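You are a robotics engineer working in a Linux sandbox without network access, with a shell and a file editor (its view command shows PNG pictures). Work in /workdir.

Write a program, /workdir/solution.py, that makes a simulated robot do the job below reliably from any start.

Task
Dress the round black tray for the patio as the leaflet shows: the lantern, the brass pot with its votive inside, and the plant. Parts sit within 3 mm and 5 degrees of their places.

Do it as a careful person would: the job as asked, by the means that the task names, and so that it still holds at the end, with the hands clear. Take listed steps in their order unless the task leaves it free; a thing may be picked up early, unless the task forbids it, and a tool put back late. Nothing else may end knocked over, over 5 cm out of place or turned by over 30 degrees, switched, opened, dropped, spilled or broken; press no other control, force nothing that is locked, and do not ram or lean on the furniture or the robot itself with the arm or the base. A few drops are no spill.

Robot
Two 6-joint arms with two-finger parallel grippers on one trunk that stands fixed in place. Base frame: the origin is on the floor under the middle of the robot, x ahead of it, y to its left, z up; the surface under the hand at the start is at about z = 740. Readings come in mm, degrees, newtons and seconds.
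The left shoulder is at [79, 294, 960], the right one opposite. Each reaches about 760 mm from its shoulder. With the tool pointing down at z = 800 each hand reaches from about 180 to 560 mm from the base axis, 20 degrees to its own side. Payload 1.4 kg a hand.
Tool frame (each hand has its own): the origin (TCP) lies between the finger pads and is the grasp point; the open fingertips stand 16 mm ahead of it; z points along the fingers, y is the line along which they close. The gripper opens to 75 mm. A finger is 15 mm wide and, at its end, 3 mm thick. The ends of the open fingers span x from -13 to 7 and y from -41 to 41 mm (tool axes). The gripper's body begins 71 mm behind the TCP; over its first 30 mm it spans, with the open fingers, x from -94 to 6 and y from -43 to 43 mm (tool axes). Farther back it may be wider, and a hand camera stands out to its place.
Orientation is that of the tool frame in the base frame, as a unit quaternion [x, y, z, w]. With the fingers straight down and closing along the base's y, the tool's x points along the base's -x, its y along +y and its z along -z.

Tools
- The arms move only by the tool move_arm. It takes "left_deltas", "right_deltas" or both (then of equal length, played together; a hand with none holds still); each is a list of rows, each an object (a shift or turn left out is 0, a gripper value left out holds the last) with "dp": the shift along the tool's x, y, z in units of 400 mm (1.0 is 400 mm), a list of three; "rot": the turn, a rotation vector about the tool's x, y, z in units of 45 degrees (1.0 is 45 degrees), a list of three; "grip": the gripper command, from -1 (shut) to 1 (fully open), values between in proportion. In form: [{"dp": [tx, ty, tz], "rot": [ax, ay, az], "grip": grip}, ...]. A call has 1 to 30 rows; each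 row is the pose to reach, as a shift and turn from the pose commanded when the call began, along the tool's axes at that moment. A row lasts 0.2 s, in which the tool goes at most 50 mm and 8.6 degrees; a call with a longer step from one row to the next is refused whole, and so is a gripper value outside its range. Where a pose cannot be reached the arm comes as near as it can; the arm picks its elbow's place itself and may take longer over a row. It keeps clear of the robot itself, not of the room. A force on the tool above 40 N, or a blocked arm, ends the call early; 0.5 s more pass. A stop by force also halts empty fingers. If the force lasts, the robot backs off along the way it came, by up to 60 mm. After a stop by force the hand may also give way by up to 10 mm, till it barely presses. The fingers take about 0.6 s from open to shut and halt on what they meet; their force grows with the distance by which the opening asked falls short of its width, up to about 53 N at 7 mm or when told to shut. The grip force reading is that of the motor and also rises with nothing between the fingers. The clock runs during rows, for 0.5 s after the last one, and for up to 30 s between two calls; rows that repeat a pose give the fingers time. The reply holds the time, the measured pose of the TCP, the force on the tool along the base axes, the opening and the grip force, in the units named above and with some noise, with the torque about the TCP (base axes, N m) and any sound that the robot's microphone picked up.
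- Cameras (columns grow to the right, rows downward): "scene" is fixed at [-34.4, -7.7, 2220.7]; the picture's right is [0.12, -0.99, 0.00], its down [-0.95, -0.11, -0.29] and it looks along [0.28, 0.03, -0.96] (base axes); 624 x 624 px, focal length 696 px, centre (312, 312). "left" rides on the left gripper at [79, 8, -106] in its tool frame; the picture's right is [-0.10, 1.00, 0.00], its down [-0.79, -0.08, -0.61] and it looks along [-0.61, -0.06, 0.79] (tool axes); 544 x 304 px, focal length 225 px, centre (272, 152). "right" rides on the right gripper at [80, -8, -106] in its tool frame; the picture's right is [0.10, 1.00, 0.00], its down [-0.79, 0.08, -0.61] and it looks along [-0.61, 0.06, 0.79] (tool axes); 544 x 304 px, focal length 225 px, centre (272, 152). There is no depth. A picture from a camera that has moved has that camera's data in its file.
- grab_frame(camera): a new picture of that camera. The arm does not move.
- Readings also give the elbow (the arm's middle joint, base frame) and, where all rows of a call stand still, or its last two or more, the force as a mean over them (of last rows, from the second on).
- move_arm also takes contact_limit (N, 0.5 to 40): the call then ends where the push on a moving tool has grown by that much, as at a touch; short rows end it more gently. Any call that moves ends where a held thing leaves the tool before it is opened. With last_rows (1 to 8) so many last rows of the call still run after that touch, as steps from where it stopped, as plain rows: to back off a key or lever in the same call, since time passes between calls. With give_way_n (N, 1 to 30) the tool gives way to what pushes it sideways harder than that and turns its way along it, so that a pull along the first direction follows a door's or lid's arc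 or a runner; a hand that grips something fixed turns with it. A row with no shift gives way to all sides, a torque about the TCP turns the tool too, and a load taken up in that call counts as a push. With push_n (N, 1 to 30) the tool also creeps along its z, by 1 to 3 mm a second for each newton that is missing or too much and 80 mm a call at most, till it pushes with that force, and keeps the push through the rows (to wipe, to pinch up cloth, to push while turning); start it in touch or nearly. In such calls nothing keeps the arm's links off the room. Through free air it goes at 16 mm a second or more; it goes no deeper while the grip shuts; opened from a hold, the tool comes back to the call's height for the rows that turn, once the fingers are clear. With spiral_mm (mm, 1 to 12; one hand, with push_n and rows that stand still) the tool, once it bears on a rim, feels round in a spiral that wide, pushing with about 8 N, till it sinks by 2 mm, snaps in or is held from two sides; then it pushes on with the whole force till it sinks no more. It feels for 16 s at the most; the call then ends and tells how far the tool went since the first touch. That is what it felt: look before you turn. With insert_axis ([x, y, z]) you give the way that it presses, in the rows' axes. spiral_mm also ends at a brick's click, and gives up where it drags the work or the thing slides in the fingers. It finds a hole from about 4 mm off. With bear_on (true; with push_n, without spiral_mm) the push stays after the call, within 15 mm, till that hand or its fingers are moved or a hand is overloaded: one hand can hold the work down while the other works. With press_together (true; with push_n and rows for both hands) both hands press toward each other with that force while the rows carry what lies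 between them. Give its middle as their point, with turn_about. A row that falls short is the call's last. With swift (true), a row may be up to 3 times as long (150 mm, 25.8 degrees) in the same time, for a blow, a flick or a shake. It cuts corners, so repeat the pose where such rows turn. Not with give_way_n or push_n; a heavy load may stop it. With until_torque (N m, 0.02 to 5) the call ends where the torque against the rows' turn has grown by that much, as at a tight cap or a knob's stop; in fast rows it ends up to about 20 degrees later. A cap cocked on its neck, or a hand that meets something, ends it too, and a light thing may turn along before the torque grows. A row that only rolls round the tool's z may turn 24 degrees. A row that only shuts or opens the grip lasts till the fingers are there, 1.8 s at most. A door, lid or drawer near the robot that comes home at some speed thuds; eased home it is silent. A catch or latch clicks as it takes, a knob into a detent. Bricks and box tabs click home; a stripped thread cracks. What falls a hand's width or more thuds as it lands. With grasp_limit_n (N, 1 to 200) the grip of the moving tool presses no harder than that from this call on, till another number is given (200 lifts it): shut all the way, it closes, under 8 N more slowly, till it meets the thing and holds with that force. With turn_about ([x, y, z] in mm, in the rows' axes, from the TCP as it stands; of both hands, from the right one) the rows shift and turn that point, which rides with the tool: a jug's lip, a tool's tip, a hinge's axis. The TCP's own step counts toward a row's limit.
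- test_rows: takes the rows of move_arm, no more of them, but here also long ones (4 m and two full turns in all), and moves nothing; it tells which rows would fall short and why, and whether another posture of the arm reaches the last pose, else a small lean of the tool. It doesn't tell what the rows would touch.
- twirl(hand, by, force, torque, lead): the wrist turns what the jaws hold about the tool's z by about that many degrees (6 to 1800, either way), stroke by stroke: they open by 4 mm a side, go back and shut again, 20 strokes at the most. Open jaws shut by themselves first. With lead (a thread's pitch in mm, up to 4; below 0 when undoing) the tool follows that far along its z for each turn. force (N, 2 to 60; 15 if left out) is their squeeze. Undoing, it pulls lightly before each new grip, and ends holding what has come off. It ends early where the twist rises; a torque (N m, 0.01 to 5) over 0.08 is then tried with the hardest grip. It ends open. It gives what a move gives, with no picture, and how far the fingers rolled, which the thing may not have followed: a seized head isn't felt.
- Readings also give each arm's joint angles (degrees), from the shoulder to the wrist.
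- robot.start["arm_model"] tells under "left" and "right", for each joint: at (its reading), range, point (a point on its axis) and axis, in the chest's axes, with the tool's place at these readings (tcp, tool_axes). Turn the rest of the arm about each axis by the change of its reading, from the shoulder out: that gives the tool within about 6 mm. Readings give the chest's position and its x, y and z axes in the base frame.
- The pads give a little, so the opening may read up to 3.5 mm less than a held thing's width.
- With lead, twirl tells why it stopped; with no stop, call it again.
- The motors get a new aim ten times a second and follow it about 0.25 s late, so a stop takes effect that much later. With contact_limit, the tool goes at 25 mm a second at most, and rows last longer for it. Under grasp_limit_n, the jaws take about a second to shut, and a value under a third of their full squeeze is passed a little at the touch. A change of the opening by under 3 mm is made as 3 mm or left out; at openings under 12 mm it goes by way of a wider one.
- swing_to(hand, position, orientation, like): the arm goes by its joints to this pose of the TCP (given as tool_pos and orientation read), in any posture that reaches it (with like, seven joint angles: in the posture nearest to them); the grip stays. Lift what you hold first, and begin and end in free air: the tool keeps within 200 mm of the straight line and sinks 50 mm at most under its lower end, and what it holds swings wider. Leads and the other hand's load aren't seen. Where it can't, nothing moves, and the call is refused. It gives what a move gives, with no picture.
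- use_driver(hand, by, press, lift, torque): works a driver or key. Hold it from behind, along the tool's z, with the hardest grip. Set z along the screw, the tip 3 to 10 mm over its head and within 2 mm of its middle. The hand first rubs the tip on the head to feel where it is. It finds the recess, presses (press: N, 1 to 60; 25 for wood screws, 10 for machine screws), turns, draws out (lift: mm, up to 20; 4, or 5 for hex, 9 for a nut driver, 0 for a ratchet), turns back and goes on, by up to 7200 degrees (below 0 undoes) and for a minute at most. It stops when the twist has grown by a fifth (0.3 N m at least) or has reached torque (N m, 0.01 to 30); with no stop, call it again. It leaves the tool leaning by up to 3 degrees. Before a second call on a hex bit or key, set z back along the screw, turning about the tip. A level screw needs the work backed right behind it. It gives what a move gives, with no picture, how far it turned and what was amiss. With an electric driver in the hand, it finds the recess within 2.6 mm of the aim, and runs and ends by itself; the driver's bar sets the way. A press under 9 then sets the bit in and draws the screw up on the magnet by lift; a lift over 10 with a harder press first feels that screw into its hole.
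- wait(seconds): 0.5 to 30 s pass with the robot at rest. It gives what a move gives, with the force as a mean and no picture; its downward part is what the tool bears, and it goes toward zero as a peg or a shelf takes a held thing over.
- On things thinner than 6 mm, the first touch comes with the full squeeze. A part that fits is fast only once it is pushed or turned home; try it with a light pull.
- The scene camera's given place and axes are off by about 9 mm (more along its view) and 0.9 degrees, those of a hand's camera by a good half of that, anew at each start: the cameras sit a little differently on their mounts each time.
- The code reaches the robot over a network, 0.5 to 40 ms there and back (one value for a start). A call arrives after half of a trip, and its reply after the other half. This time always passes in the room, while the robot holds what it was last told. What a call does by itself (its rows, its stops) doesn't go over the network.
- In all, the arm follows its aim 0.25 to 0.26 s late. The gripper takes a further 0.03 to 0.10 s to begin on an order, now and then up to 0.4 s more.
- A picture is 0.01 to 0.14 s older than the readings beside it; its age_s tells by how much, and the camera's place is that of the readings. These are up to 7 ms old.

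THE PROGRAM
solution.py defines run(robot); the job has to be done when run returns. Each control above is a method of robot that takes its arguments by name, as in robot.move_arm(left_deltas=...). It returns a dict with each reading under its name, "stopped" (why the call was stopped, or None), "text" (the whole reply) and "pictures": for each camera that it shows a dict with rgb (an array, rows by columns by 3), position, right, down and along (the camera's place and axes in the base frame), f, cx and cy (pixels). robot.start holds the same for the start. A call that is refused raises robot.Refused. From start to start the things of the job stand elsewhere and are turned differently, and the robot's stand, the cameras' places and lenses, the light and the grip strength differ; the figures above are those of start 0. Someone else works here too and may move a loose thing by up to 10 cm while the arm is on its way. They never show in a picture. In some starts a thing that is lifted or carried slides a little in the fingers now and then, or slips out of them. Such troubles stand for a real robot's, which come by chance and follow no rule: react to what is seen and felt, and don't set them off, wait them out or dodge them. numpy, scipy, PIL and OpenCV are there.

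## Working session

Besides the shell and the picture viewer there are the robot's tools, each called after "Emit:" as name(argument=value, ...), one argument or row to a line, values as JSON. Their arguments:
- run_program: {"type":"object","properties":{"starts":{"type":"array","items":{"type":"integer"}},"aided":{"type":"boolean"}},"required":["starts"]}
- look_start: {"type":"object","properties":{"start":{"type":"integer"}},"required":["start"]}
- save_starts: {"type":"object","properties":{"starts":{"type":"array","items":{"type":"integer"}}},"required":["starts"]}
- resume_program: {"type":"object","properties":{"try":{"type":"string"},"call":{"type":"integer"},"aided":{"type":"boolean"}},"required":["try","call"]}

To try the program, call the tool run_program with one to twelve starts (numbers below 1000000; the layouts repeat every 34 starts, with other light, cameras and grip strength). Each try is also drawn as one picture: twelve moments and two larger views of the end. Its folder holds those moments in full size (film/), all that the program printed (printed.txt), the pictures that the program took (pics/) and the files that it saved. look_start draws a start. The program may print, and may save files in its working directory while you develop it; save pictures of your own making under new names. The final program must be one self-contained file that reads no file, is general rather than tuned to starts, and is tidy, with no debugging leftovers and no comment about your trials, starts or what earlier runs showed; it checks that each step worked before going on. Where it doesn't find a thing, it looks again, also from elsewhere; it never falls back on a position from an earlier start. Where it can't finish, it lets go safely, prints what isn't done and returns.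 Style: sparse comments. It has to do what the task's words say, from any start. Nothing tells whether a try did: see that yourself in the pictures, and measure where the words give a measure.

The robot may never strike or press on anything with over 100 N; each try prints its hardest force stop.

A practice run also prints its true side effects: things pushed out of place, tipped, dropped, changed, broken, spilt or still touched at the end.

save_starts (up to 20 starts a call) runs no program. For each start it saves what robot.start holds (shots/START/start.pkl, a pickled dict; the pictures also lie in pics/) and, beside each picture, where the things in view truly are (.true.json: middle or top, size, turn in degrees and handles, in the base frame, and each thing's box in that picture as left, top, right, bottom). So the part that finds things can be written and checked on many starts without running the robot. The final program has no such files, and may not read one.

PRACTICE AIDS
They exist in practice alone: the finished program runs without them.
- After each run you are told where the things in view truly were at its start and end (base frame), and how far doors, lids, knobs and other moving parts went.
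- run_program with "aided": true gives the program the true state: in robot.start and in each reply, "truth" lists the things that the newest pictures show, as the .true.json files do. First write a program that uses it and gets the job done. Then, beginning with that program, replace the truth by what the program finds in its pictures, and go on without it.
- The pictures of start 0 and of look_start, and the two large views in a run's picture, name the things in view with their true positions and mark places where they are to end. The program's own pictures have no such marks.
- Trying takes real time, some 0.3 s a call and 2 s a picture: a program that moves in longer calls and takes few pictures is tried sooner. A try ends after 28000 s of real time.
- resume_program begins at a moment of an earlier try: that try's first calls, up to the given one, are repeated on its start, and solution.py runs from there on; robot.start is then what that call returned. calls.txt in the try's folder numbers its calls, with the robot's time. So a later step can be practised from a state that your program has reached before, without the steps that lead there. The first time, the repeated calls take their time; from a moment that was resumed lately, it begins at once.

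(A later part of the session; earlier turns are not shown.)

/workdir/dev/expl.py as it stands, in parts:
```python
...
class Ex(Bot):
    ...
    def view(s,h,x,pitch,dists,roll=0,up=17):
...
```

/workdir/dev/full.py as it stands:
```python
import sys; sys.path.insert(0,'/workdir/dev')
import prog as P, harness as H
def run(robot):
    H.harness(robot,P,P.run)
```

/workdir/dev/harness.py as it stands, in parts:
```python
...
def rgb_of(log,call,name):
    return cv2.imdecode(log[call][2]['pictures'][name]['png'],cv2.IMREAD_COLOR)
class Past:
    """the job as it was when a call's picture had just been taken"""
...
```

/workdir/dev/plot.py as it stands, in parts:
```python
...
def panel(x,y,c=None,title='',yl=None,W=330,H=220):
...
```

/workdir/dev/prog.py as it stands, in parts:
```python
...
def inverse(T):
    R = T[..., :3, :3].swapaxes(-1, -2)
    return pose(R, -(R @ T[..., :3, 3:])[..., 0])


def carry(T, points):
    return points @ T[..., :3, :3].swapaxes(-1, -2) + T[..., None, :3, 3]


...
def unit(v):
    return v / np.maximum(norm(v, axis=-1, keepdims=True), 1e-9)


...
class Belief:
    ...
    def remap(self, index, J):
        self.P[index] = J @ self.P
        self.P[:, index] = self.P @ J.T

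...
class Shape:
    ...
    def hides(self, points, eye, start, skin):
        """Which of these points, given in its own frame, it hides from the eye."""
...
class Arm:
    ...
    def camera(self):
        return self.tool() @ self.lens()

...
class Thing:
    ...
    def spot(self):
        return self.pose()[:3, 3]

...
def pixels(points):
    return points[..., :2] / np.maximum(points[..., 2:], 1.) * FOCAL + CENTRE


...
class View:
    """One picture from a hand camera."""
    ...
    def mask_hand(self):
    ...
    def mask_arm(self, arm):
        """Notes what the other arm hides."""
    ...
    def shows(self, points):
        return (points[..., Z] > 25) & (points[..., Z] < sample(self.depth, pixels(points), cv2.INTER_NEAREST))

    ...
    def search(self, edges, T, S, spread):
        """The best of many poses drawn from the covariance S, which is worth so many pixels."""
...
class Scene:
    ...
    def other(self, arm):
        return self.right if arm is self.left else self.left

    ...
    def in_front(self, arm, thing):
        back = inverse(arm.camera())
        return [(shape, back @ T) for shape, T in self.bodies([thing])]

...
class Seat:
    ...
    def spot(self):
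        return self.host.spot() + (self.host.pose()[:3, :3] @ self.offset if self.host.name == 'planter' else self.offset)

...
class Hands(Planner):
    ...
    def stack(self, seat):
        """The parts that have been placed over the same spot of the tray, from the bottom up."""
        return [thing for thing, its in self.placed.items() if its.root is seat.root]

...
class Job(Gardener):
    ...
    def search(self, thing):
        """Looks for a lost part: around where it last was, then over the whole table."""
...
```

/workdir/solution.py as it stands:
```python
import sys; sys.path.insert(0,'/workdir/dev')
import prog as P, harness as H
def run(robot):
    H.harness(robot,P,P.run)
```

```bash
cd /workdir && cat > t78.py <<'E'
# gauge of the estimates against truth, per aided run
import sys,glob,pickle,re;sys.path.insert(0,'/workdir/dev')
import numpy as np,prog as P,harness as H
np.set_printoptions(precision=2,suppress=True,linewidth=200)
out=[]
for d in sorted(sum((glob.glob(f'runs/{a}*') for a in sys.argv[1:]),[])):
    try: p=H.Past(d[5:])
    except Exception: continue
    # last well-seen estimate of each part before it is first gripped, carried to the end gauge is not possible: use snapshot before the base is taken
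    calls=sorted(p.snaps);last={};done=None
    txt=open(d+'/log.txt').read();m=re.search(r'\[(\d+)\] gripped lantern base',txt)
    if not m: continue
    c=max(k for k in calls if k<int(m[1]))
    for n,k,r in p.log[:c+1]:
        for t in r.get('truth') or []: last[t['name']]=t
    job=pickle.loads(p.snaps[c])[0];A=[];B=[];W=[]
    for n,th in job.parts.items():
        t=[v for k,v in last.items() if k.endswith(n)]
        if t and th.T is not None and n!='leaflet' and np.linalg.norm(th.spot()[:2]-t[0]['centre'][:2])<30: A.append(th.spot()[:2]);B.append(t[0]['centre'][:2])
    A=np.array(A);B=np.array(B);a=A-A.mean(0);b=B-B.mean(0)
    yaw=np.arctan2((b[:,0]*a[:,1]-b[:,1]*a[:,0]).sum(),(a*b).sum());sc=np.sqrt((a*a).sum()/(b*b).sum())
    l,r=job.arms;end=pickle.loads(p.snaps[calls[-1]])[0]
    row=[np.degrees(yaw),(sc-1)*100,*(A-B).mean(0),l.error[24],r.error[24],l.error[25],r.error[25],np.degrees(l.error[0]),np.degrees(r.error[0])]
    out.append(row);print(d[5:],len(A),np.array(row),'end dx',round(end.left.error[24]-end.right.error[24],1))
out=np.array(out);print(out.mean(0));print(out.std(0));pickle.dump(out,open('tmp/gauge.pkl','wb'))
E
python t78.py 022_start103 022_start115 023 025
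```

```text
022_start103 10 [ 0.24  0.07 11.89 -0.19  5.93  2.85 -1.36  1.8  -0.7   0.82] end dx 2.9
022_start115 10 [-0.52  0.01 10.08 -3.29  4.49 12.11  2.95 -3.08  0.07 -0.34] end dx -7.4
023_start105 10 [-0.03  0.01 12.98 -0.89  1.28  9.55  1.76 -0.82  0.43  0.05] end dx -6.5
023_start106 10 [-0.08 -0.01  0.9   0.7  13.99 12.64  1.34 -1.15  0.11 -0.49] end dx 2.6
023_start108 10 [-0.06  0.04 -0.93 -0.47  6.96 13.17 -0.74  0.63 -0.19 -0.42] end dx -6.3
023_start110 10 [ 0.12  0.06  8.89 -0.08 10.04  2.55 -0.58 -0.14  0.37 -0.12] end dx 6.5
023_start116 10 [-0.26 -0.01  1.37 -0.3   8.22 12.77 -2.15  1.46  0.04 -0.04] end dx -3.8
023_start121 10 [ 0.29 -0.05  7.75  3.02  8.17  1.68 -2.1   1.42 -0.28  0.77] end dx 7.4
023_start125 10 [ 0.16  0.04 10.91  5.31 -3.75 22.37  0.58 -1.3  -0.24 -0.7 ] end dx -25.9
023_start135 10 [-0.2  -0.08  0.58 -2.94 11.3   5.59  0.79 -0.85 -0.3   0.17] end dx 5.8
025_start102 10 [-0.18  0.12  5.03 -0.54  8.45 12.81  1.41 -1.63  0.22 -0.77] end dx -3.8
025_start104 10 [-0.23 -0.02 10.24 -0.96 13.21  3.51 -0.1   0.41 -0.32  0.35] end dx 11.5
025_start107 10 [-0.6   0.05 16.46 -4.67  4.22 11.44  0.29 -0.9   0.12 -0.57] end dx -5.7
025_start109 10 [-0.17  0.06 -4.51 -0.88 13.81  4.85  0.99 -1.8   0.05 -0.11] end dx 9.9
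025_start111 10 [-0.25 -0.   14.29 -4.03  7.66  2.53 -0.67 -0.28  0.04  0.29] end dx 6.7
025_start112 10 [-0.77  0.02 17.03 -5.19  0.25 14.67  1.11  0.09 -0.16 -0.76] end dx -14.2
025_start113 10 [ 0.71  0.03 10.15  4.98  9.62  4.16  1.12 -0.88  0.97 -0.13] end dx 7.0
025_start114 10 [ 0.19 -0.01 10.49 -0.2  12.83 -1.79 -0.34 -0.35  0.33  0.19] end dx 14.7
025_start117 10 [-0.08  0.05 12.19 -2.4  12.44  5.49 -1.36  0.57 -0.19 -0.23] end dx 9.0
025_start125 10 [ 0.16  0.09 10.54  5.27 -5.11 21.58  1.43 -1.48 -0.26 -0.7 ] end dx -26.0
[-0.08  0.02  8.32 -0.39  7.2   8.73  0.22 -0.41  0.   -0.14]
[0.33 0.05 5.83 3.01 5.44 6.44 1.33 1.2  0.35 0.46]
```

```bash
cd /workdir && cat t7.py; ls start0/pics pics | head -30; python t7.py 2>&1 | tail -20; cat start0/pics/000_scene.json | head -30
```

```text
import sys;sys.path.insert(0,'dev')
from kin import *
import cv2
from scipy.optimize import least_squares
from scipy.special import erf
F=224.7
out=[]
for fn,c0,r0,rot in (('010',(274,161.5),40.5,[-6.23,-6.29,5.44]),('012',(275.5,152.3),48,[-4.93,-6.67,4.03])):
    im=cv2.imread(f'runs/004_start0/pics/{fn}_right.png').astype(float)[...,2]
    yy,xx=np.mgrid[:304,:544];M0=rv(np.array(rot)*RAD)
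    ray=np.stack([(xx-271.5)/F,(yy-151.5)/F,xx*0+1.],-1)
    cr=np.array([(c0[0]-271.5)/F,(c0[1]-151.5)/F,1])
    def plane(x,ray):
        M=rv(x[:3]*RAD)@M0;Y=ray@M;c=cr@M;P=(Y[...,:2]/Y[...,2:]-c[:2]/c[2])*F/r0*161*(1+x[3]*.01)
        return np.stack([P[...,1]-x[4],P[...,0]-x[5]],-1)
    P=plane(np.zeros(6),ray);r=np.hypot(P[...,0],P[...,1])
    m=(r<178)&(im>0)&(np.abs(P[...,1])<150)|(r<150)
    m|=(abs(P[...,1]+185)<22)&(abs(P[...,0])<200)&(P[...,1]>-197)
    m|=(abs(P[...,0]+205)<18)&(abs(P[...,1])<170)
    if fn=='010': m|=(r<178)
    m|=(r<178)&(P[...,1]<0)
    dp=np.hypot(P[...,0]-6,P[...,1]+85);m&=dp>51
    R=ray[m];I=im[m]
    def model(x):
        P=plane(x,R);s=x[6]*1.414
        def disc(c,r): return .5*(1-erf((np.hypot(P[:,0]-c[0],P[:,1]-c[1])-r)/s))
        def ring(c,r): return np.exp(-((np.hypot(P[:,0]-c[0],P[:,1]-c[1])-r)/s)**2)
        a,b,c=x[7:9],x[9:11],x[11:13]
        B=[P[:,0]*0+1,disc((0,0),161),ring((0,0),161),disc((0,0),x[13]),disc(a,59.5),ring(a,55),ring(a,x[14]),disc(a,11),disc(b,x[15]),ring(b,x[16]),ring(b,x[15]),disc(c,56),ring(c,53.5),
           np.exp(-((P[:,1]-x[17])/s)**2),np.exp(-((P[:,0]-x[18])/s)**2)]
        u,v=P[:,0]/160,P[:,1]/160;sh=np.exp(np.c_[u,v,u*u,u*v,v*v,u**3,u*u*v,u*v*v,v**3]@x[19:28]);B=np.array(B).T*sh[:,None]
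        return B@np.linalg.lstsq(B,I,rcond=None)[0]
    x0=np.r_[np.zeros(6),3.5,68,50,-80,38,6,-85,156,40,52.5,9,-183,-206,np.zeros(9)]
    s=least_squares(lambda x:model(x)-I,x0,loss='soft_l1',f_scale=4,x_scale=np.r_[np.ones(19),np.ones(9)*.1]);print(s.x[:19],np.std(s.fun))
    sd=np.sqrt(np.diag(np.linalg.pinv(s.jac.T@s.jac)))*np.std(s.fun);print(sd[:19])
    for k in (7,9,11): print(np.hypot(*s.x[k:k+2]).round(2),np.degrees(np.arctan2(s.x[k+1],s.x[k])).round(2))
    A=im*0;A[m]=model(s.x);D=im*0;D[m]=128+4*(I-A[m])
    out.append(np.hstack([Z[80:230,200:350] for Z in (im,A,D)]))
cv2.imwrite('pics/a.png',cv2.resize(np.vstack(out),None,fx=3,fy=3,interpolation=cv2.INTER_NEAREST))
pics:
a.png
b.png
m0.png
m1.png
v001.jpg
v002.jpg
v003.jpg
v004.jpg
v005.jpg
v006.jpg
v007.jpg
v008.jpg
v009.jpg
v010.jpg
v011.jpg
v012.jpg
v013.jpg
v014.jpg
v015.jpg
v016.jpg
v017.jpg
v018.jpg
v019.jpg
v020.jpg
v021.jpg
v022.jpg
v023.jpg
v024.jpg
v025.jpg
[ WARN:0@32.770] global loadsave.cpp:1063 imwrite_ Unsupported depth image for selected encoder is fallbacked to CV_8U.
[  -1.78   -1.99   -0.25   -1.57   -4.6     2.78    2.56   71.95   49.15  -78.43   36.81    8.72  -87.64  163.8    39.56   53.55    8.77 -181.77 -207.24] 7.173344835672179
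[0.25 0.22 0.07 0.21 0.16 0.13 0.05 0.26 0.26 0.22 0.21 0.43 0.37 0.78 0.25 0.7  0.53 0.37 0.5 ]
87.14 34.34
86.64 154.86
88.08 -84.32
[  -1.42    0.31    0.14   -2.89   -1.4     2.57    1.73   69.81   47.52  -76.07   35.71    8.99  -84.77  154.55   38.72   51.9     8.66 -176.59 -201.07] 6.949809888423611
[0.26 0.18 0.06 0.15 0.18 0.13 0.04 0.25 0.21 0.18 0.18 0.31 0.29 0.24 0.18 0.35 0.34 0.27 0.4 ]
84.45 34.24
84.04 154.85
85.25 -83.94
{"position": [-34.4, -7.7, 2220.7], "right": [0.1164, -0.9932, 0.0], "down": [-0.952, -0.1115, -0.2851], "along": [0.2832, 0.0332, -0.9585], "f": 696.3, "cx": 312.0, "cy": 312.0, "age_s": 0.05}
```

View /workdir/start0/pics/000_scene.png

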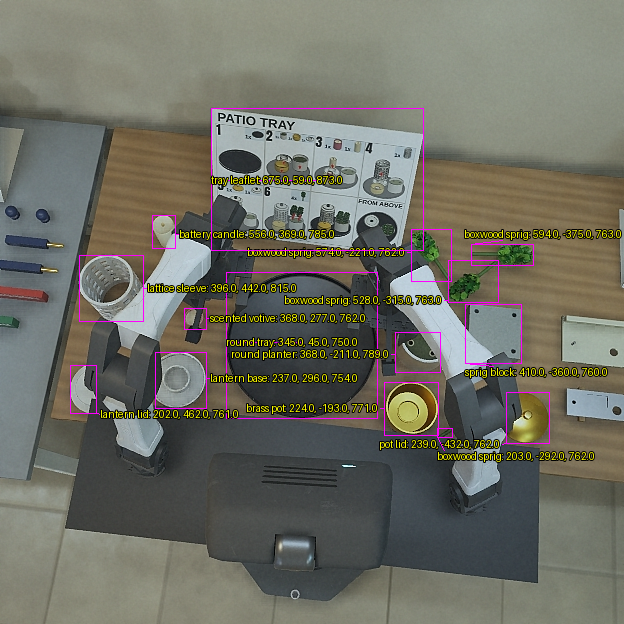

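```bash
cd /workdir && python - <<'E'
import cv2,numpy as np
a=cv2.imread('runs/004_start0/pics/012_right.png');b=cv2.imread('runs/004_start0/pics/010_right.png')
cv2.imwrite('tmp/m.png',np.hstack([cv2.resize(x[60:250,170:380],None,fx=3.3,fy=3.3,interpolation=cv2.INTER_CUBIC) for x in (a,b)]))
E
```

```text
(no output)
```

View /workdir/tmp/m.png

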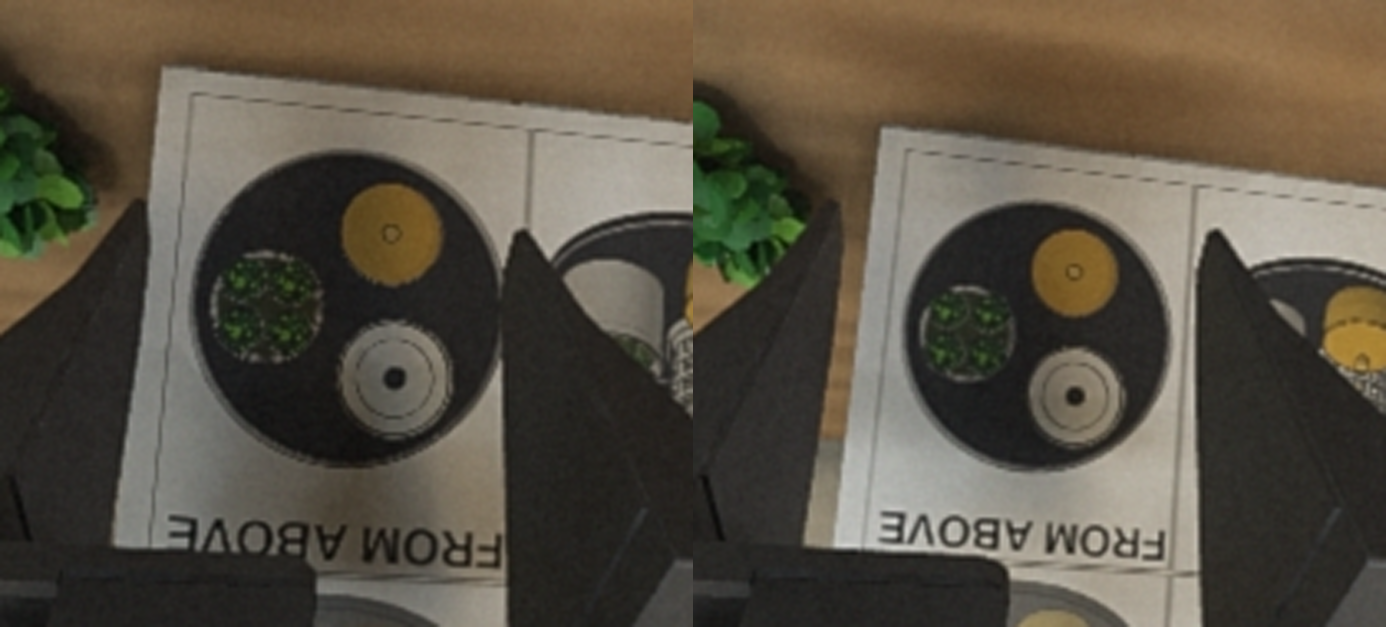

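```bash
cd /workdir && cat > t79.py <<'E'
# rectify the leaflet's FROM ABOVE panel from all logged looks
import sys,glob,pickle;sys.path.insert(0,'/workdir/dev')
import numpy as np,prog as P,harness as H,cv2
S=.2;N=650   # mm per px; panel region: y -215..-85 (right side), up the face 0..130
u,v=np.meshgrid(np.arange(N),np.arange(N));yy=-85-u*S;ss=130-v*S
d=P.unit(np.array([80.,0,157]));pts=np.stack([ss*d[0],yy,1+ss*d[2]],-1);nrm=np.array([-d[2],0,d[0]])
out=[]
for dd in sorted(sum((glob.glob(f'runs/{a}*') for a in sys.argv[1:]),[])):
    try: p=H.Past(dd[5:])
    except Exception: continue
    for c in sorted(p.snaps):
        job,arm,first=pickle.loads(p.snaps[c])
        if job.leaflet.T is None: continue
        T=P.inverse(arm.camera())@job.leaflet.T;eye=P.inverse(T)[:3,3];mid=pts[N//2,N//2];dist=np.linalg.norm(eye-mid);cos=(eye-mid)@nrm/dist
        if dist>270 or cos<.6: continue
        probe=P.carry(T,pts[130:620:40,90:580:40].reshape(-1,3));uv=P.pixels(probe)
        if (probe[:,2]<30).any() or (abs(uv-P.CENTRE)>P.CENTRE-2).any(): continue
        rgb=H.rgb_of(p.log,c,arm.name);view=P.View(rgb,arm);view.mask_hand();view.mask_arm(job.other(arm))
        if view.shows(probe).mean()<.97: continue
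        if any(sh.hides(P.carry(P.inverse(Q),probe),P.inverse(Q)[:3,3],4.,3.).any() for sh,Q in job.in_front(arm,job.leaflet) if sh is not P.PROP): continue
        m=P.pixels(P.carry(T,pts.reshape(-1,3))).reshape(N,N,2).astype(np.float32)
        J=np.array([m[N//2,N//2+5]-m[N//2,N//2],m[N//2+5,N//2]-m[N//2,N//2]]);res=np.linalg.svd(J)[1]
        out.append((res.min(),dd[5:],c,cv2.remap(rgb,m,None,cv2.INTER_CUBIC)))
    out.sort(key=lambda o:-o[0]);out=out[:150]
print(len(out),[round(float(o[0]),2) for o in out[::10]],len({o[1] for o in out}))
pickle.dump(out,open('tmp/panel.pkl','wb'))
cv2.imwrite('tmp/m.png',np.vstack([np.hstack([cv2.resize(o[3],(325,325),interpolation=cv2.INTER_AREA) for o in out[k:k+12:3]]) for k in (0,20,50)])[...,::-1])
E
time python t79.py 022_start103 022_start115 023 025
```

```text
5 [1.07] 3Traceback (most recent call last):
  File "/workdir/t79.py", line 27, in <module>
    cv2.imwrite('tmp/m.png',np.vstack([np.hstack([cv2.resize(o[3],(325,325),interpolation=cv2.INTER_AREA) for o in out[k:k+12:3]]) for k in (0,20,50)])[...,::-1])
                                       ~~~~~~~~~^^^^^^^^^^^^^^^^^^^^^^^^^^^^^^^^^^^^^^^^^^^^^^^^^^^^^^^^^^^^^^^^^^^^^^^^^^^^^^^^^^
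    return _nx.concatenate(arrs, 1, dtype=dtype, casting=casting)
           ~~~~~~~~~~~~~~~^^^^^^^^^^^^^^^^^^^^^^^^^^^^^^^^^^^^^^^
ValueError: need at least one array to concatenate

real	0m14.394s
user	0m10.882s
sys	0m2.321s
```

View /workdir/tmp/m.png

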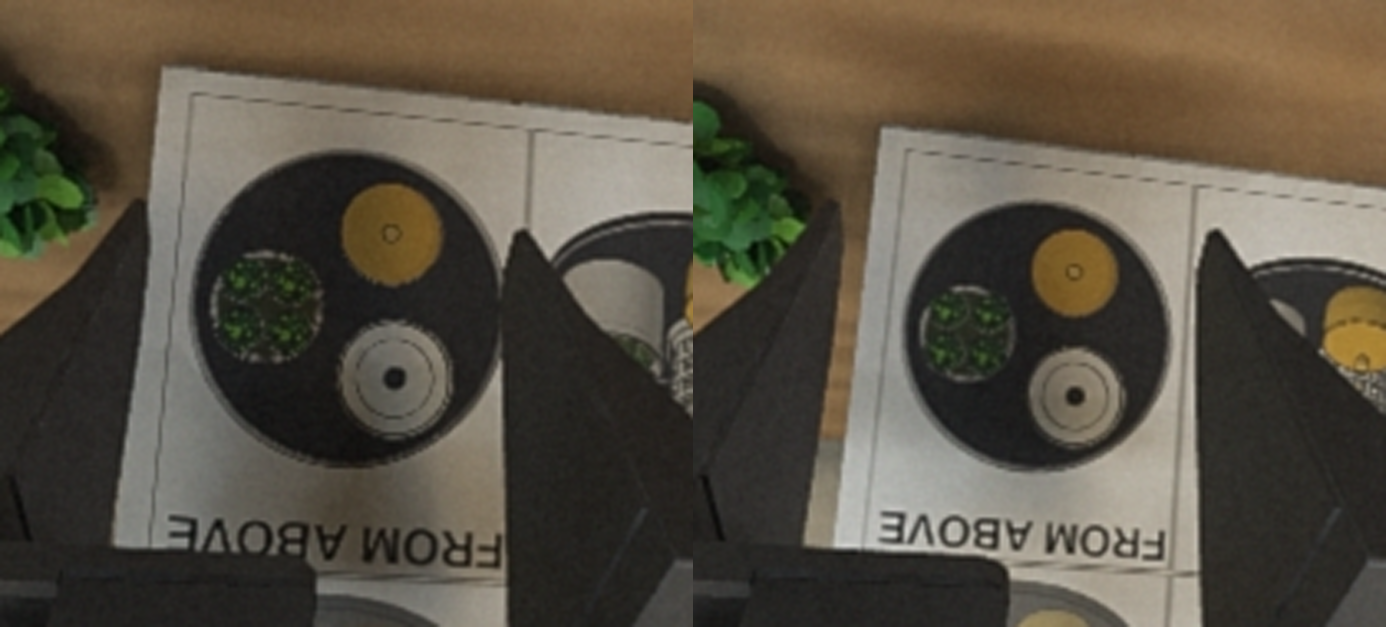

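```bash
cd /workdir && ls && wc -l src/* && cat build.py
```

```text
acc.py
build.py
dev
e1.py
e2.py
ed.py
lg.sh
mem.sh
pics
rp.py
runs
shots
solution.py
src
start0
t1.py
t10.py
t11.py
t12.py
t13.py
t14.py
t15.py
t16.py
t17.py
t18.py
t19.py
t2.py
t20.py
t21.py
t22.py
t23.py
t24.py
t25.py
t26.py
t27.py
t3.py
t30.py
t31.py
t32.py
t4.py
t40.py
t41.py
t42.py
t43.py
t44.py
t45.py
t46.py
t47.py
t48.py
t5.py
t50.py
t51.py
t52.py
t53.py
t54.py
t55.py
t56.py
t57.py
t58.py
t6.py
t60.py
t61.py
t62.py
t63.py
t64.py
t65.py
t66.py
t67.py
t68.py
t69.py
t7.py
t70.py
t71.py
t72.py
t73.py
t74.py
t75.py
t76.py
t77.py
t78.py
t79.py
t8.py
t9.py
tab.py
tmp
tools_m.py
   197 src/a_geom.py
   189 src/b_shapes.py
   232 src/c_arm.py
   238 src/d_vision.py
   345 src/e_scene.py
   190 src/f_plan.py
   377 src/g_hands.py
    84 src/h_sprigs.py
   374 src/i_job.py
  2226 total
import ast,glob,re,sys
def source(): return ''.join(open(f).read() for f in sorted(glob.glob('/workdir/src/*.py')))
def dev():
    s=source();open('/workdir/dev/prog.py','w').write(s+'\n\n'+open('/workdir/dev/hooks.py').read())
def clean():
    s=source();lines=s.split('\n');drop=set();put={}
    def isdbg(n): return isinstance(n,ast.Expr) and isinstance(n.value,ast.Call) and getattr(n.value.func,'id','').startswith('dbg') or lines[n.lineno-1].endswith('# dbg')
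    for node in ast.walk(ast.parse(s)):
        for field in ('body','orelse','finalbody'):
            body=getattr(node,field,None)
            if isinstance(body,list) and body:
                bad=[n for n in body if isdbg(n)]
                for n in bad: drop|=set(range(n.lineno-1,n.end_lineno))
                if len(bad)==len(body): put[body[0].lineno-1]=' '*body[0].col_offset+'continue'
                if isinstance(node,ast.ExceptHandler) and node.name and not any(isinstance(x,ast.Name) and x.id==node.name for n in body if n not in bad for x in ast.walk(n)):
                    put[node.lineno-1]=lines[node.lineno-1].replace(' as '+node.name,'')
    out='\n'.join(put.get(k,l) for k,l in enumerate(lines) if k not in drop or k in put)
    assert 'dbg' not in out,[l for l in out.split('\n') if 'dbg' in l]
    compile(out,'solution.py','exec')
    return out
if __name__=='__main__':
    dev();open('/workdir/dev/final.py','w').write(clean())
    if 'final' in sys.argv: open('/workdir/solution.py','w').write(clean())
    if 'dev' in sys.argv: open('/workdir/solution.py','w').write(open('/workdir/dev/full.py').read())
```

```bash
cd /workdir && cat src/i_job.py
```

```text
# ---------------------------------------------------------------- the job

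FLOOR = 5.
SWEEP = (660, 110, 30), (630, 380, 25), (440, 440, 5), (430, 240, 5), (270, 360, 0)
SPRIG_SWEEP = (340, -380, 38), (200, -490, 20), (120, -270, 15), (-20, -400, 5), (-90, -520, 0)
SEARCH_ORDER = 'leaflet', 'planter', 'sleeve', 'pot', 'lantern base', 'lantern lid', 'pot lid', 'candle', 'votive', 'block'


class Job(Gardener):
    """The leaflet's steps, each checked and tried again if it went wrong."""

    def __init__(self, robot):
        super().__init__(robot)
        tray, pot, base, sleeve = (self.parts[name] for name in ('tray', 'pot', 'lantern base', 'sleeve'))
        self.redos_left = 4
        right, front, back = (Seat(tray, spot) for spot in circle(85, FLOOR, np.array([-85, 155, 35]) * RAD))
        self.seats = {'planter': right, 'pot': front, 'lantern base': back,
                      'votive': Seat(pot, (0, 0, 5), 7.5, 57, front), 'candle': Seat(base, (0, 0, 7), 20.5, 0, back),
                      'sleeve': Seat(base, (0, 0, 7), 8.5, 90, back),
                      'pot lid': Seat(pot, (0, 0, 54.7), 7, 0, front), 'lantern lid': Seat(sleeve, (0, 0, 142.7), 7, 0, back)}

    def survey(self, arm, spots, distance=400, lowest=None, bearing=None):
        """Pictures of spots of the table, leaving out those that the camera cannot get to."""
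        views = []
        for x, y, slant in spots:
            try:
                self.view_from(arm, np.array([x, y, TABLE]), distance, slant, row=78, bearing=bearing,
                               lowest=lowest or (940 if x < 500 else 990), through=self.known())
                views.append(self.look(arm))
            except Trouble as trouble:
                dbg('skipped view', x, y, trouble)
        return views

    def sweep(self, arm, jitter=0.):
        """Pictures of an arm's side of the table."""
        self.park(self.other(arm))
        spots = np.array(SWEEP) * [1, arm.side, 1] + [0, 40, 0]
        return self.survey(arm, spots + self.random.normal(size=spots.shape) * [jitter, jitter, 0], 400 - jitter)

    def calibrate(self, arm):
        """Looks at the tray from several sides."""
        self.park(self.other(arm))
        views = []
        for slant, twist in (20, 0), (10, 55), (28, -50), (5, -20), (35, 20), (15, 80):
            spot = np.array([400, 45 + 40 * arm.side, TABLE]) if self.tray.T is None else self.tray.spot()
            self.view_from(arm, spot, 370, slant, twist=twist * arm.side * RAD, row=95, lowest=975, through=self.known())
            views.append(self.look(arm, *[self.tray] * (self.tray.T is not None)))
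            if self.tray.T is None:
                self.find(self.tray, views[-1:])
            if sum(self.sighted(view, self.tray) for view in views) == 3:
                self.learn_wood(views)
                return views
        self.tray.T = None
        raise Trouble('the tray was not found')

    def explore(self):
        views = []
        for arm in self.arms:
            views += self.calibrate(arm)[:1] + self.sweep(arm)
        for more in (True, True, False):
            for name in SEARCH_ORDER:
                if self.parts[name].T is None:
                    self.find(self.parts[name], views)
            if all(part.T is not None for part in self.parts.values()) or not more:
                break
            views = self.sweep(self.right, 40) + self.sweep(self.left, 40)
        if self.leaflet.T is None:
            raise Trouble('the leaflet was not found')
        self.spot_sprigs()

    def loose_sprigs(self):
        return [sprig for sprig in self.sprigs if sprig not in self.placed]

    def spot_sprigs(self):
        """Finds the loose sprigs anew, also behind the leaflet and, after setbacks, on the tray."""
        arm, jitter = self.right, 12 * min(self.setbacks, 4)
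        for either in self.arms:
            self.rise(either)
        self.park(self.left)
        views = []
        for spot, slant, distance, bearing in ((100, -200), 50, 300, -100), ((70, -230), 35, 260, -135):
            x, y = (self.leaflet.T @ [*spot, 0, 1])[:2] + self.random.normal(size=2) * jitter / 2
            views += self.survey(arm, [(x, y, slant)], distance + 20, 900, bearing * RAD)
        spots = np.array(SPRIG_SWEEP + ((0, -60, 15), (-60, -200, 10)) * (self.setbacks > 1), float)
        spots[:, :2] += self.tray.spot()[:2] + self.random.normal(size=(len(spots), 2)) * jitter
        self.find_sprigs(views + self.survey(arm, spots, 335, 920), self.loose_sprigs())

    def nearest_arm(self, spot):
        return min(self.arms, key=lambda arm: norm((arm.shoulder - spot) * [0, 1, 0] + [0, 30, 0]))

    def rise(self, arm):
        """Lifts a hand straight up, above all that may stand where it is not expected."""
        height = TABLE + 200 - arm.tool()[Z, 3]
        if height > 0:
            self.go(arm, self.raised(arm, arm.q, height))

    def end_views(self, thing):
        """Pictures of a lying part from above and from both its ends, which tell its top from its bottom."""
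        x, y, _ = thing.middle()
        arm, heading = self.nearest_arm(thing.spot()), np.arctan2(thing.T[Y, Z], thing.T[X, Z])
        self.park(self.other(arm))
        return [view for slant, end in ((45, 0), (45, np.pi), (10, 0))
                for view in self.survey(arm, [(x, y, slant)], 170 + thing.shape.height, TABLE + 60, heading + end)]

    def search(self, thing):
        """Looks for a lost part: around where it last was, then over the whole table."""
        last, thing.T = None if thing.T is None else thing.spot(), None
        seat = self.seats.get(thing.name)

        def spotted(views, near=None):
            if seat and seat.depth and seat.host in self.placed and self.find(thing, views, seat.spot()[Z] + 2, seat.spot(), 30, lean=3):
                return True
            levels = (TABLE, near), (TABLE + FLOOR, self.tray.spot())
            if any(self.find(thing, views, *level) for level in levels):
                return True
            for z, around in levels if thing.shape.on_side is not None else ():
                if self.find(thing, views, z, around, lying=True):
                    middle = thing.middle()
                    return self.find(thing, self.end_views(thing) + views[-2:], z, middle, lying=True)
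            return len(views) > 4 and self.find(thing, views, TABLE + 9, near, lean=8)

        for arm in self.arms:
            self.rise(arm)
        if last is not None:
            arm, views = self.nearest_arm(last), []
            self.park(self.other(arm))
            for dx, dy in (0, 0), (70, 70), (-70, -70), (70, -70), (-70, 70):
                views += self.survey(arm, [(last[X] + dx, last[Y] + dy, 5)], 330, 940)
                if len(views) > 1 and spotted(views, last):
                    return
        views = []
        for arm in self.arms:
            views += self.sweep(arm, 30) + self.survey(arm, [(*self.tray.spot()[:2], 10)])
        if not spotted(views):
            raise Trouble(f'the {thing.name} was not found')

    def inspect(self, thing, distance=210, times=None):
        """Looks at a thing from close by, and finds a part again if it has gone."""
        is_sprig = thing in self.sprigs
        wanted = times or 1 + is_sprig
        for slant in 15, 32, 5, 40, 22:
            if thing.T is None or thing.missed > 1:
                if is_sprig:
                    break
                self.search(thing)
            spot = thing.middle() + UP * thing.shape.height / 2 * thing.T[Z, Z] * (not is_sprig)
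            arm = self.nearest_arm(spot)
            self.park(self.other(arm))
            self.view_from(arm, spot, distance, slant, through=[thing, *self.sprigs])
            missed = thing.missed
            if self.sighted(self.look(arm, thing), thing):
                thing.missed, wanted = 0, wanted - 1
            else:
                thing.missed = max(thing.missed, missed + 1)
            if not wanted:
                return
        raise Trouble(f'the {thing.name} cannot be made out')

    def put_aside(self, thing, avoid):
        self.inspect(thing)
        _, arm, grasp = self.choose(thing, None, self.arms)
        if not arm:
            raise Trouble(f'the {thing.name} is out of reach')
        self.take(arm, thing, HOLDS[thing.name], grasp)
        self.put_down(arm, avoid)

    def stand_up(self, thing):
        """Sets a part that has fallen over upright, after turning it on the table if need be."""
        for _ in range(3):
            if thing.tilt() < 45 * RAD:
                return
            (_, hold, grasp), arm = min(((self.rearrangement(arm, thing), arm) for arm in self.arms), key=lambda option: option[0][0])
            dbg('stand up', thing.name, arm.name, _, hold and np.arccos(-grasp[2, 2]) / RAD)
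            if not hold:
                self.make_room(thing, lambda: any(self.rearrangement(arm, thing)[1] for arm in self.arms))
            else:
                self.take(arm, thing, hold, grasp)
                self.put_down(arm)
            self.inspect(thing)
        raise Trouble(f'the {thing.name} lies on its side')

    def make_room(self, thing, works):
        """Moves a neighbour without which taking a thing works, or else the thing itself, to a free place."""
        loose = [other for other in self.known() if other.name in self.seats and other not in self.placed]
        for other in sorted(loose, key=lambda other: norm(other.spot() - thing.spot()) or np.inf):
            if other is not thing:
                T, other.T = other.T, None
                helps, other.T = norm(T[:3, 3] - thing.spot()) < 300 and works(), T
            if (other is thing or helps) and self.choose(other, None, self.arms)[1]:
                return self.put_aside(other, thing)
        raise Trouble(f'the {thing.name} is out of reach')

    def sits(self, arm, thing, seat):
        """Whether a part that has been let go shows in its place."""
        self.rest(thing, seat.host, seat.spot, 1. if seat.depth else 100.)
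        views = [self.look(arm, seat.host, thing)]
        for slant in (0, 20):
            self.view_from(arm, thing.spot() + [0, 0, thing.shape.height], 300 - 50 * bool(seat.depth), slant, row=85, through=self.known())
            views.append(self.look(arm, seat.host, thing))
            if self.sighted(views[-1], thing):
                break
        seat.miss(thing)  # dbg
        off = thing.spot() - seat.target()
        twist = wrap(np.arctan2(thing.T[Y, X], thing.T[X, X]), np.pi / 2) if thing is self.planter else 0
        return (any(self.sighted(view, thing) for view in views) and norm(off[:2]) < seat.leeway + .3 + .2 * self.setbacks
                and abs(off[Z]) < 2.5 and max(thing.tilt(), abs(twist)) < 2.5 * RAD)

    def fit_part(self, name):
        thing, seat = self.parts[name], self.seats[name]
        if seat.host.missed and not self.covered(seat.host):
            self.inspect(seat.host, 210 + seat.host.shape.radius)
        self.inspect(thing)
        self.stand_up(thing)
        if not self.choose(thing, seat, self.arms)[1]:
            self.make_room(thing, lambda: self.choose(thing, seat, self.arms)[1])
            self.inspect(thing)
        _, arm, grasp = self.choose(thing, seat, self.arms)
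        if not arm:
            raise Trouble(f'the {name} is out of reach')
        self.take(arm, thing, HOLDS[name], grasp)
        self.lower(arm, seat)
        self.let_go(arm)
        if not self.sits(arm, thing, seat):
            raise Trouble(f'the {name} is not in its place')
        self.placed[thing] = seat
        dbg('placed', name, [(other.name, round(norm((other.spot() - seat.root.spot())[:2]), 1)) for other in self.stack(seat)])

    def strayed(self, thing):
        """Whether a part that has been placed is no longer where the plan has it."""
        if thing.T is None:
            return True
        off = thing.spot() - self.placed[thing].root.spot()
        return thing not in self.sprigs and (norm(off[:2]) > 2.8 or thing.tilt() > 4 * RAD)

    def undo_strays(self):
        """Frees the first part that has strayed of what stands over it, so that it is set anew."""
        planted = len(self.loose_sprigs()) < len(self.sprigs)
        for lowest, seat in self.placed.items():
            if lowest in self.sprigs or lowest is self.planter and planted or not self.redos_left:
                continue
            if lowest.missed > 2 and not self.covered(lowest):
                self.persist(self.inspect, lowest, 260)
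            if self.strayed(lowest):
                dbg('UNSTACK', lowest.name)
                self.redos_left -= 1
                stack = self.stack(seat)
                for thing in stack[:stack.index(lowest):-1]:
                    del self.placed[thing]
                    self.persist(self.put_aside, thing, lowest)
                del self.placed[lowest]
                return

    def ready_sprig(self, arm, seat):
        """A sprig that lies well for planting. If none does, one is laid out anew."""
        for turns_left in (2, 1, 0):
            if any(sprig.T is None or sprig.missed for sprig in self.loose_sprigs()):
                self.spot_sprigs()
            loose = [sprig for sprig in self.loose_sprigs() if sprig.T is not None]
            if not loose:
                raise Trouble('no more sprigs were found')
            cost, sprig = min(((self.choose(sprig, seat, [arm])[0], sprig) for sprig in loose), key=lambda option: option[0])
            if cost < 15 - 4 * turns_left + self.setbacks or not turns_left:
                break
            better, other = min(((self.rearrangement(arm, sprig)[0], sprig) for sprig in loose), key=lambda option: option[0])
            if not np.isfinite(better) or better > cost + 4:
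                break
            self.inspect(other)
            _, hold, grasp = self.rearrangement(arm, other)
            dbg('rearrange', better, hold and hold.width, hold is ASKEW)
            if hold:
                self.take(arm, other, hold, grasp)
                self.lay_down(arm)
                self.inspect(other, times=1)
        return sprig

    def fit_sprig(self, seat):
        arm = self.right
        sprig = self.ready_sprig(arm, seat)
        self.inspect(sprig)
        grasp = self.choose(sprig, seat, [arm])[2]
        if grasp is None:
            raise Trouble('no sprig is within reach')
        self.take(arm, sprig, HOLDS['sprig'], grasp)
        if not self.leafy(self.plant(arm, seat), sprig):
            self.inspect(sprig)
        if seat.miss(sprig)[0] > 4 or sprig.tilt() > 10 * RAD:
            raise Trouble('a sprig is not in its hole')
        sprig.put(shift(*seat.spot()), sigmas(1, 2))
        self.placed[sprig] = seat
        dbg('placed sprig')

    def free_hands(self):
        """Puts down what the hands hold and draws them back."""
        for arm, gently in itertools.product(self.arms, (True, True, False)):
            try:
                if arm.held and arm.grips() and gently:
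                    self.put_down(arm)
                elif arm.hold:
                    if arm.held and arm.grips():
                        self.sink(arm)
                    if arm.held:
                        arm.held.missed = 1
                    self.let_go(arm)
            except Trouble as trouble:
                dbg('TROUBLE in recovery', trouble)

    def persist(self, step, *arguments):
        """Tries a step until it has worked."""
        for self.setbacks in range(8):
            try:
                return step(*arguments)
            except Trouble as trouble:
                dbg('TROUBLE', trouble)
                last = trouble
                self.free_hands()
        raise last

    def fit_parts(self):
        while to_do := [name for name in self.seats if self.parts[name] not in self.placed]:
            self.persist(self.fit_part, to_do[0])
            self.undo_strays()

    def fit_sprigs(self):
        for sprig in self.loose_sprigs():
            sprig.missed = 1
        for seat in self.holes():
            if all(norm(seat.spot() - taken.spot()) > 20 for taken in self.placed.values()):
                self.persist(self.fit_sprig, seat)

    def review(self):
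        """Looks over the finished tray. A sprig that does not show no longer counts as placed."""
        views = []
        for arm in self.arms:
            self.park(self.other(arm))
            self.view_from(arm, self.tray.spot() + [0, 0, 90], 300, 10, row=95, through=self.known())
            views.append(self.look(arm, self.tray, self.parts['lantern lid'], self.parts['pot lid']))
        for sprig in self.sprigs:
            if not any(self.leafy(view, sprig) for view in views):
                self.placed.pop(sprig, None)
        dbg('review', [(thing.name, round(float(norm((thing.spot() - seat.root.spot())[:2])), 1), thing.missed) for thing, seat in self.placed.items()])

    def left_over(self):
        things = [self.parts[name] for name in self.seats] + self.sprigs
        return [thing.name for thing in things if thing not in self.placed or self.strayed(thing)]

    def dress(self):
        self.persist(self.explore)
        for last_round in False, True:
            self.fit_parts()
            self.fit_sprigs()
            self.persist(self.review)
            if last_round or not self.left_over():
                return
            self.undo_strays()

    def finish(self):
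        for arm in self.arms:
            try:
                self.park(arm)
            except Trouble as trouble:
                print(f'Not parked: {trouble}.')
        missing = self.left_over()
        print(f'Not in place: {", ".join(missing)}.' if missing else 'The tray is dressed.')


def run(robot):
    job = Job(robot)
    try:
        job.dress()
    except Trouble as trouble:
        print(f'Stopped: {trouble}.')
    job.finish()
```

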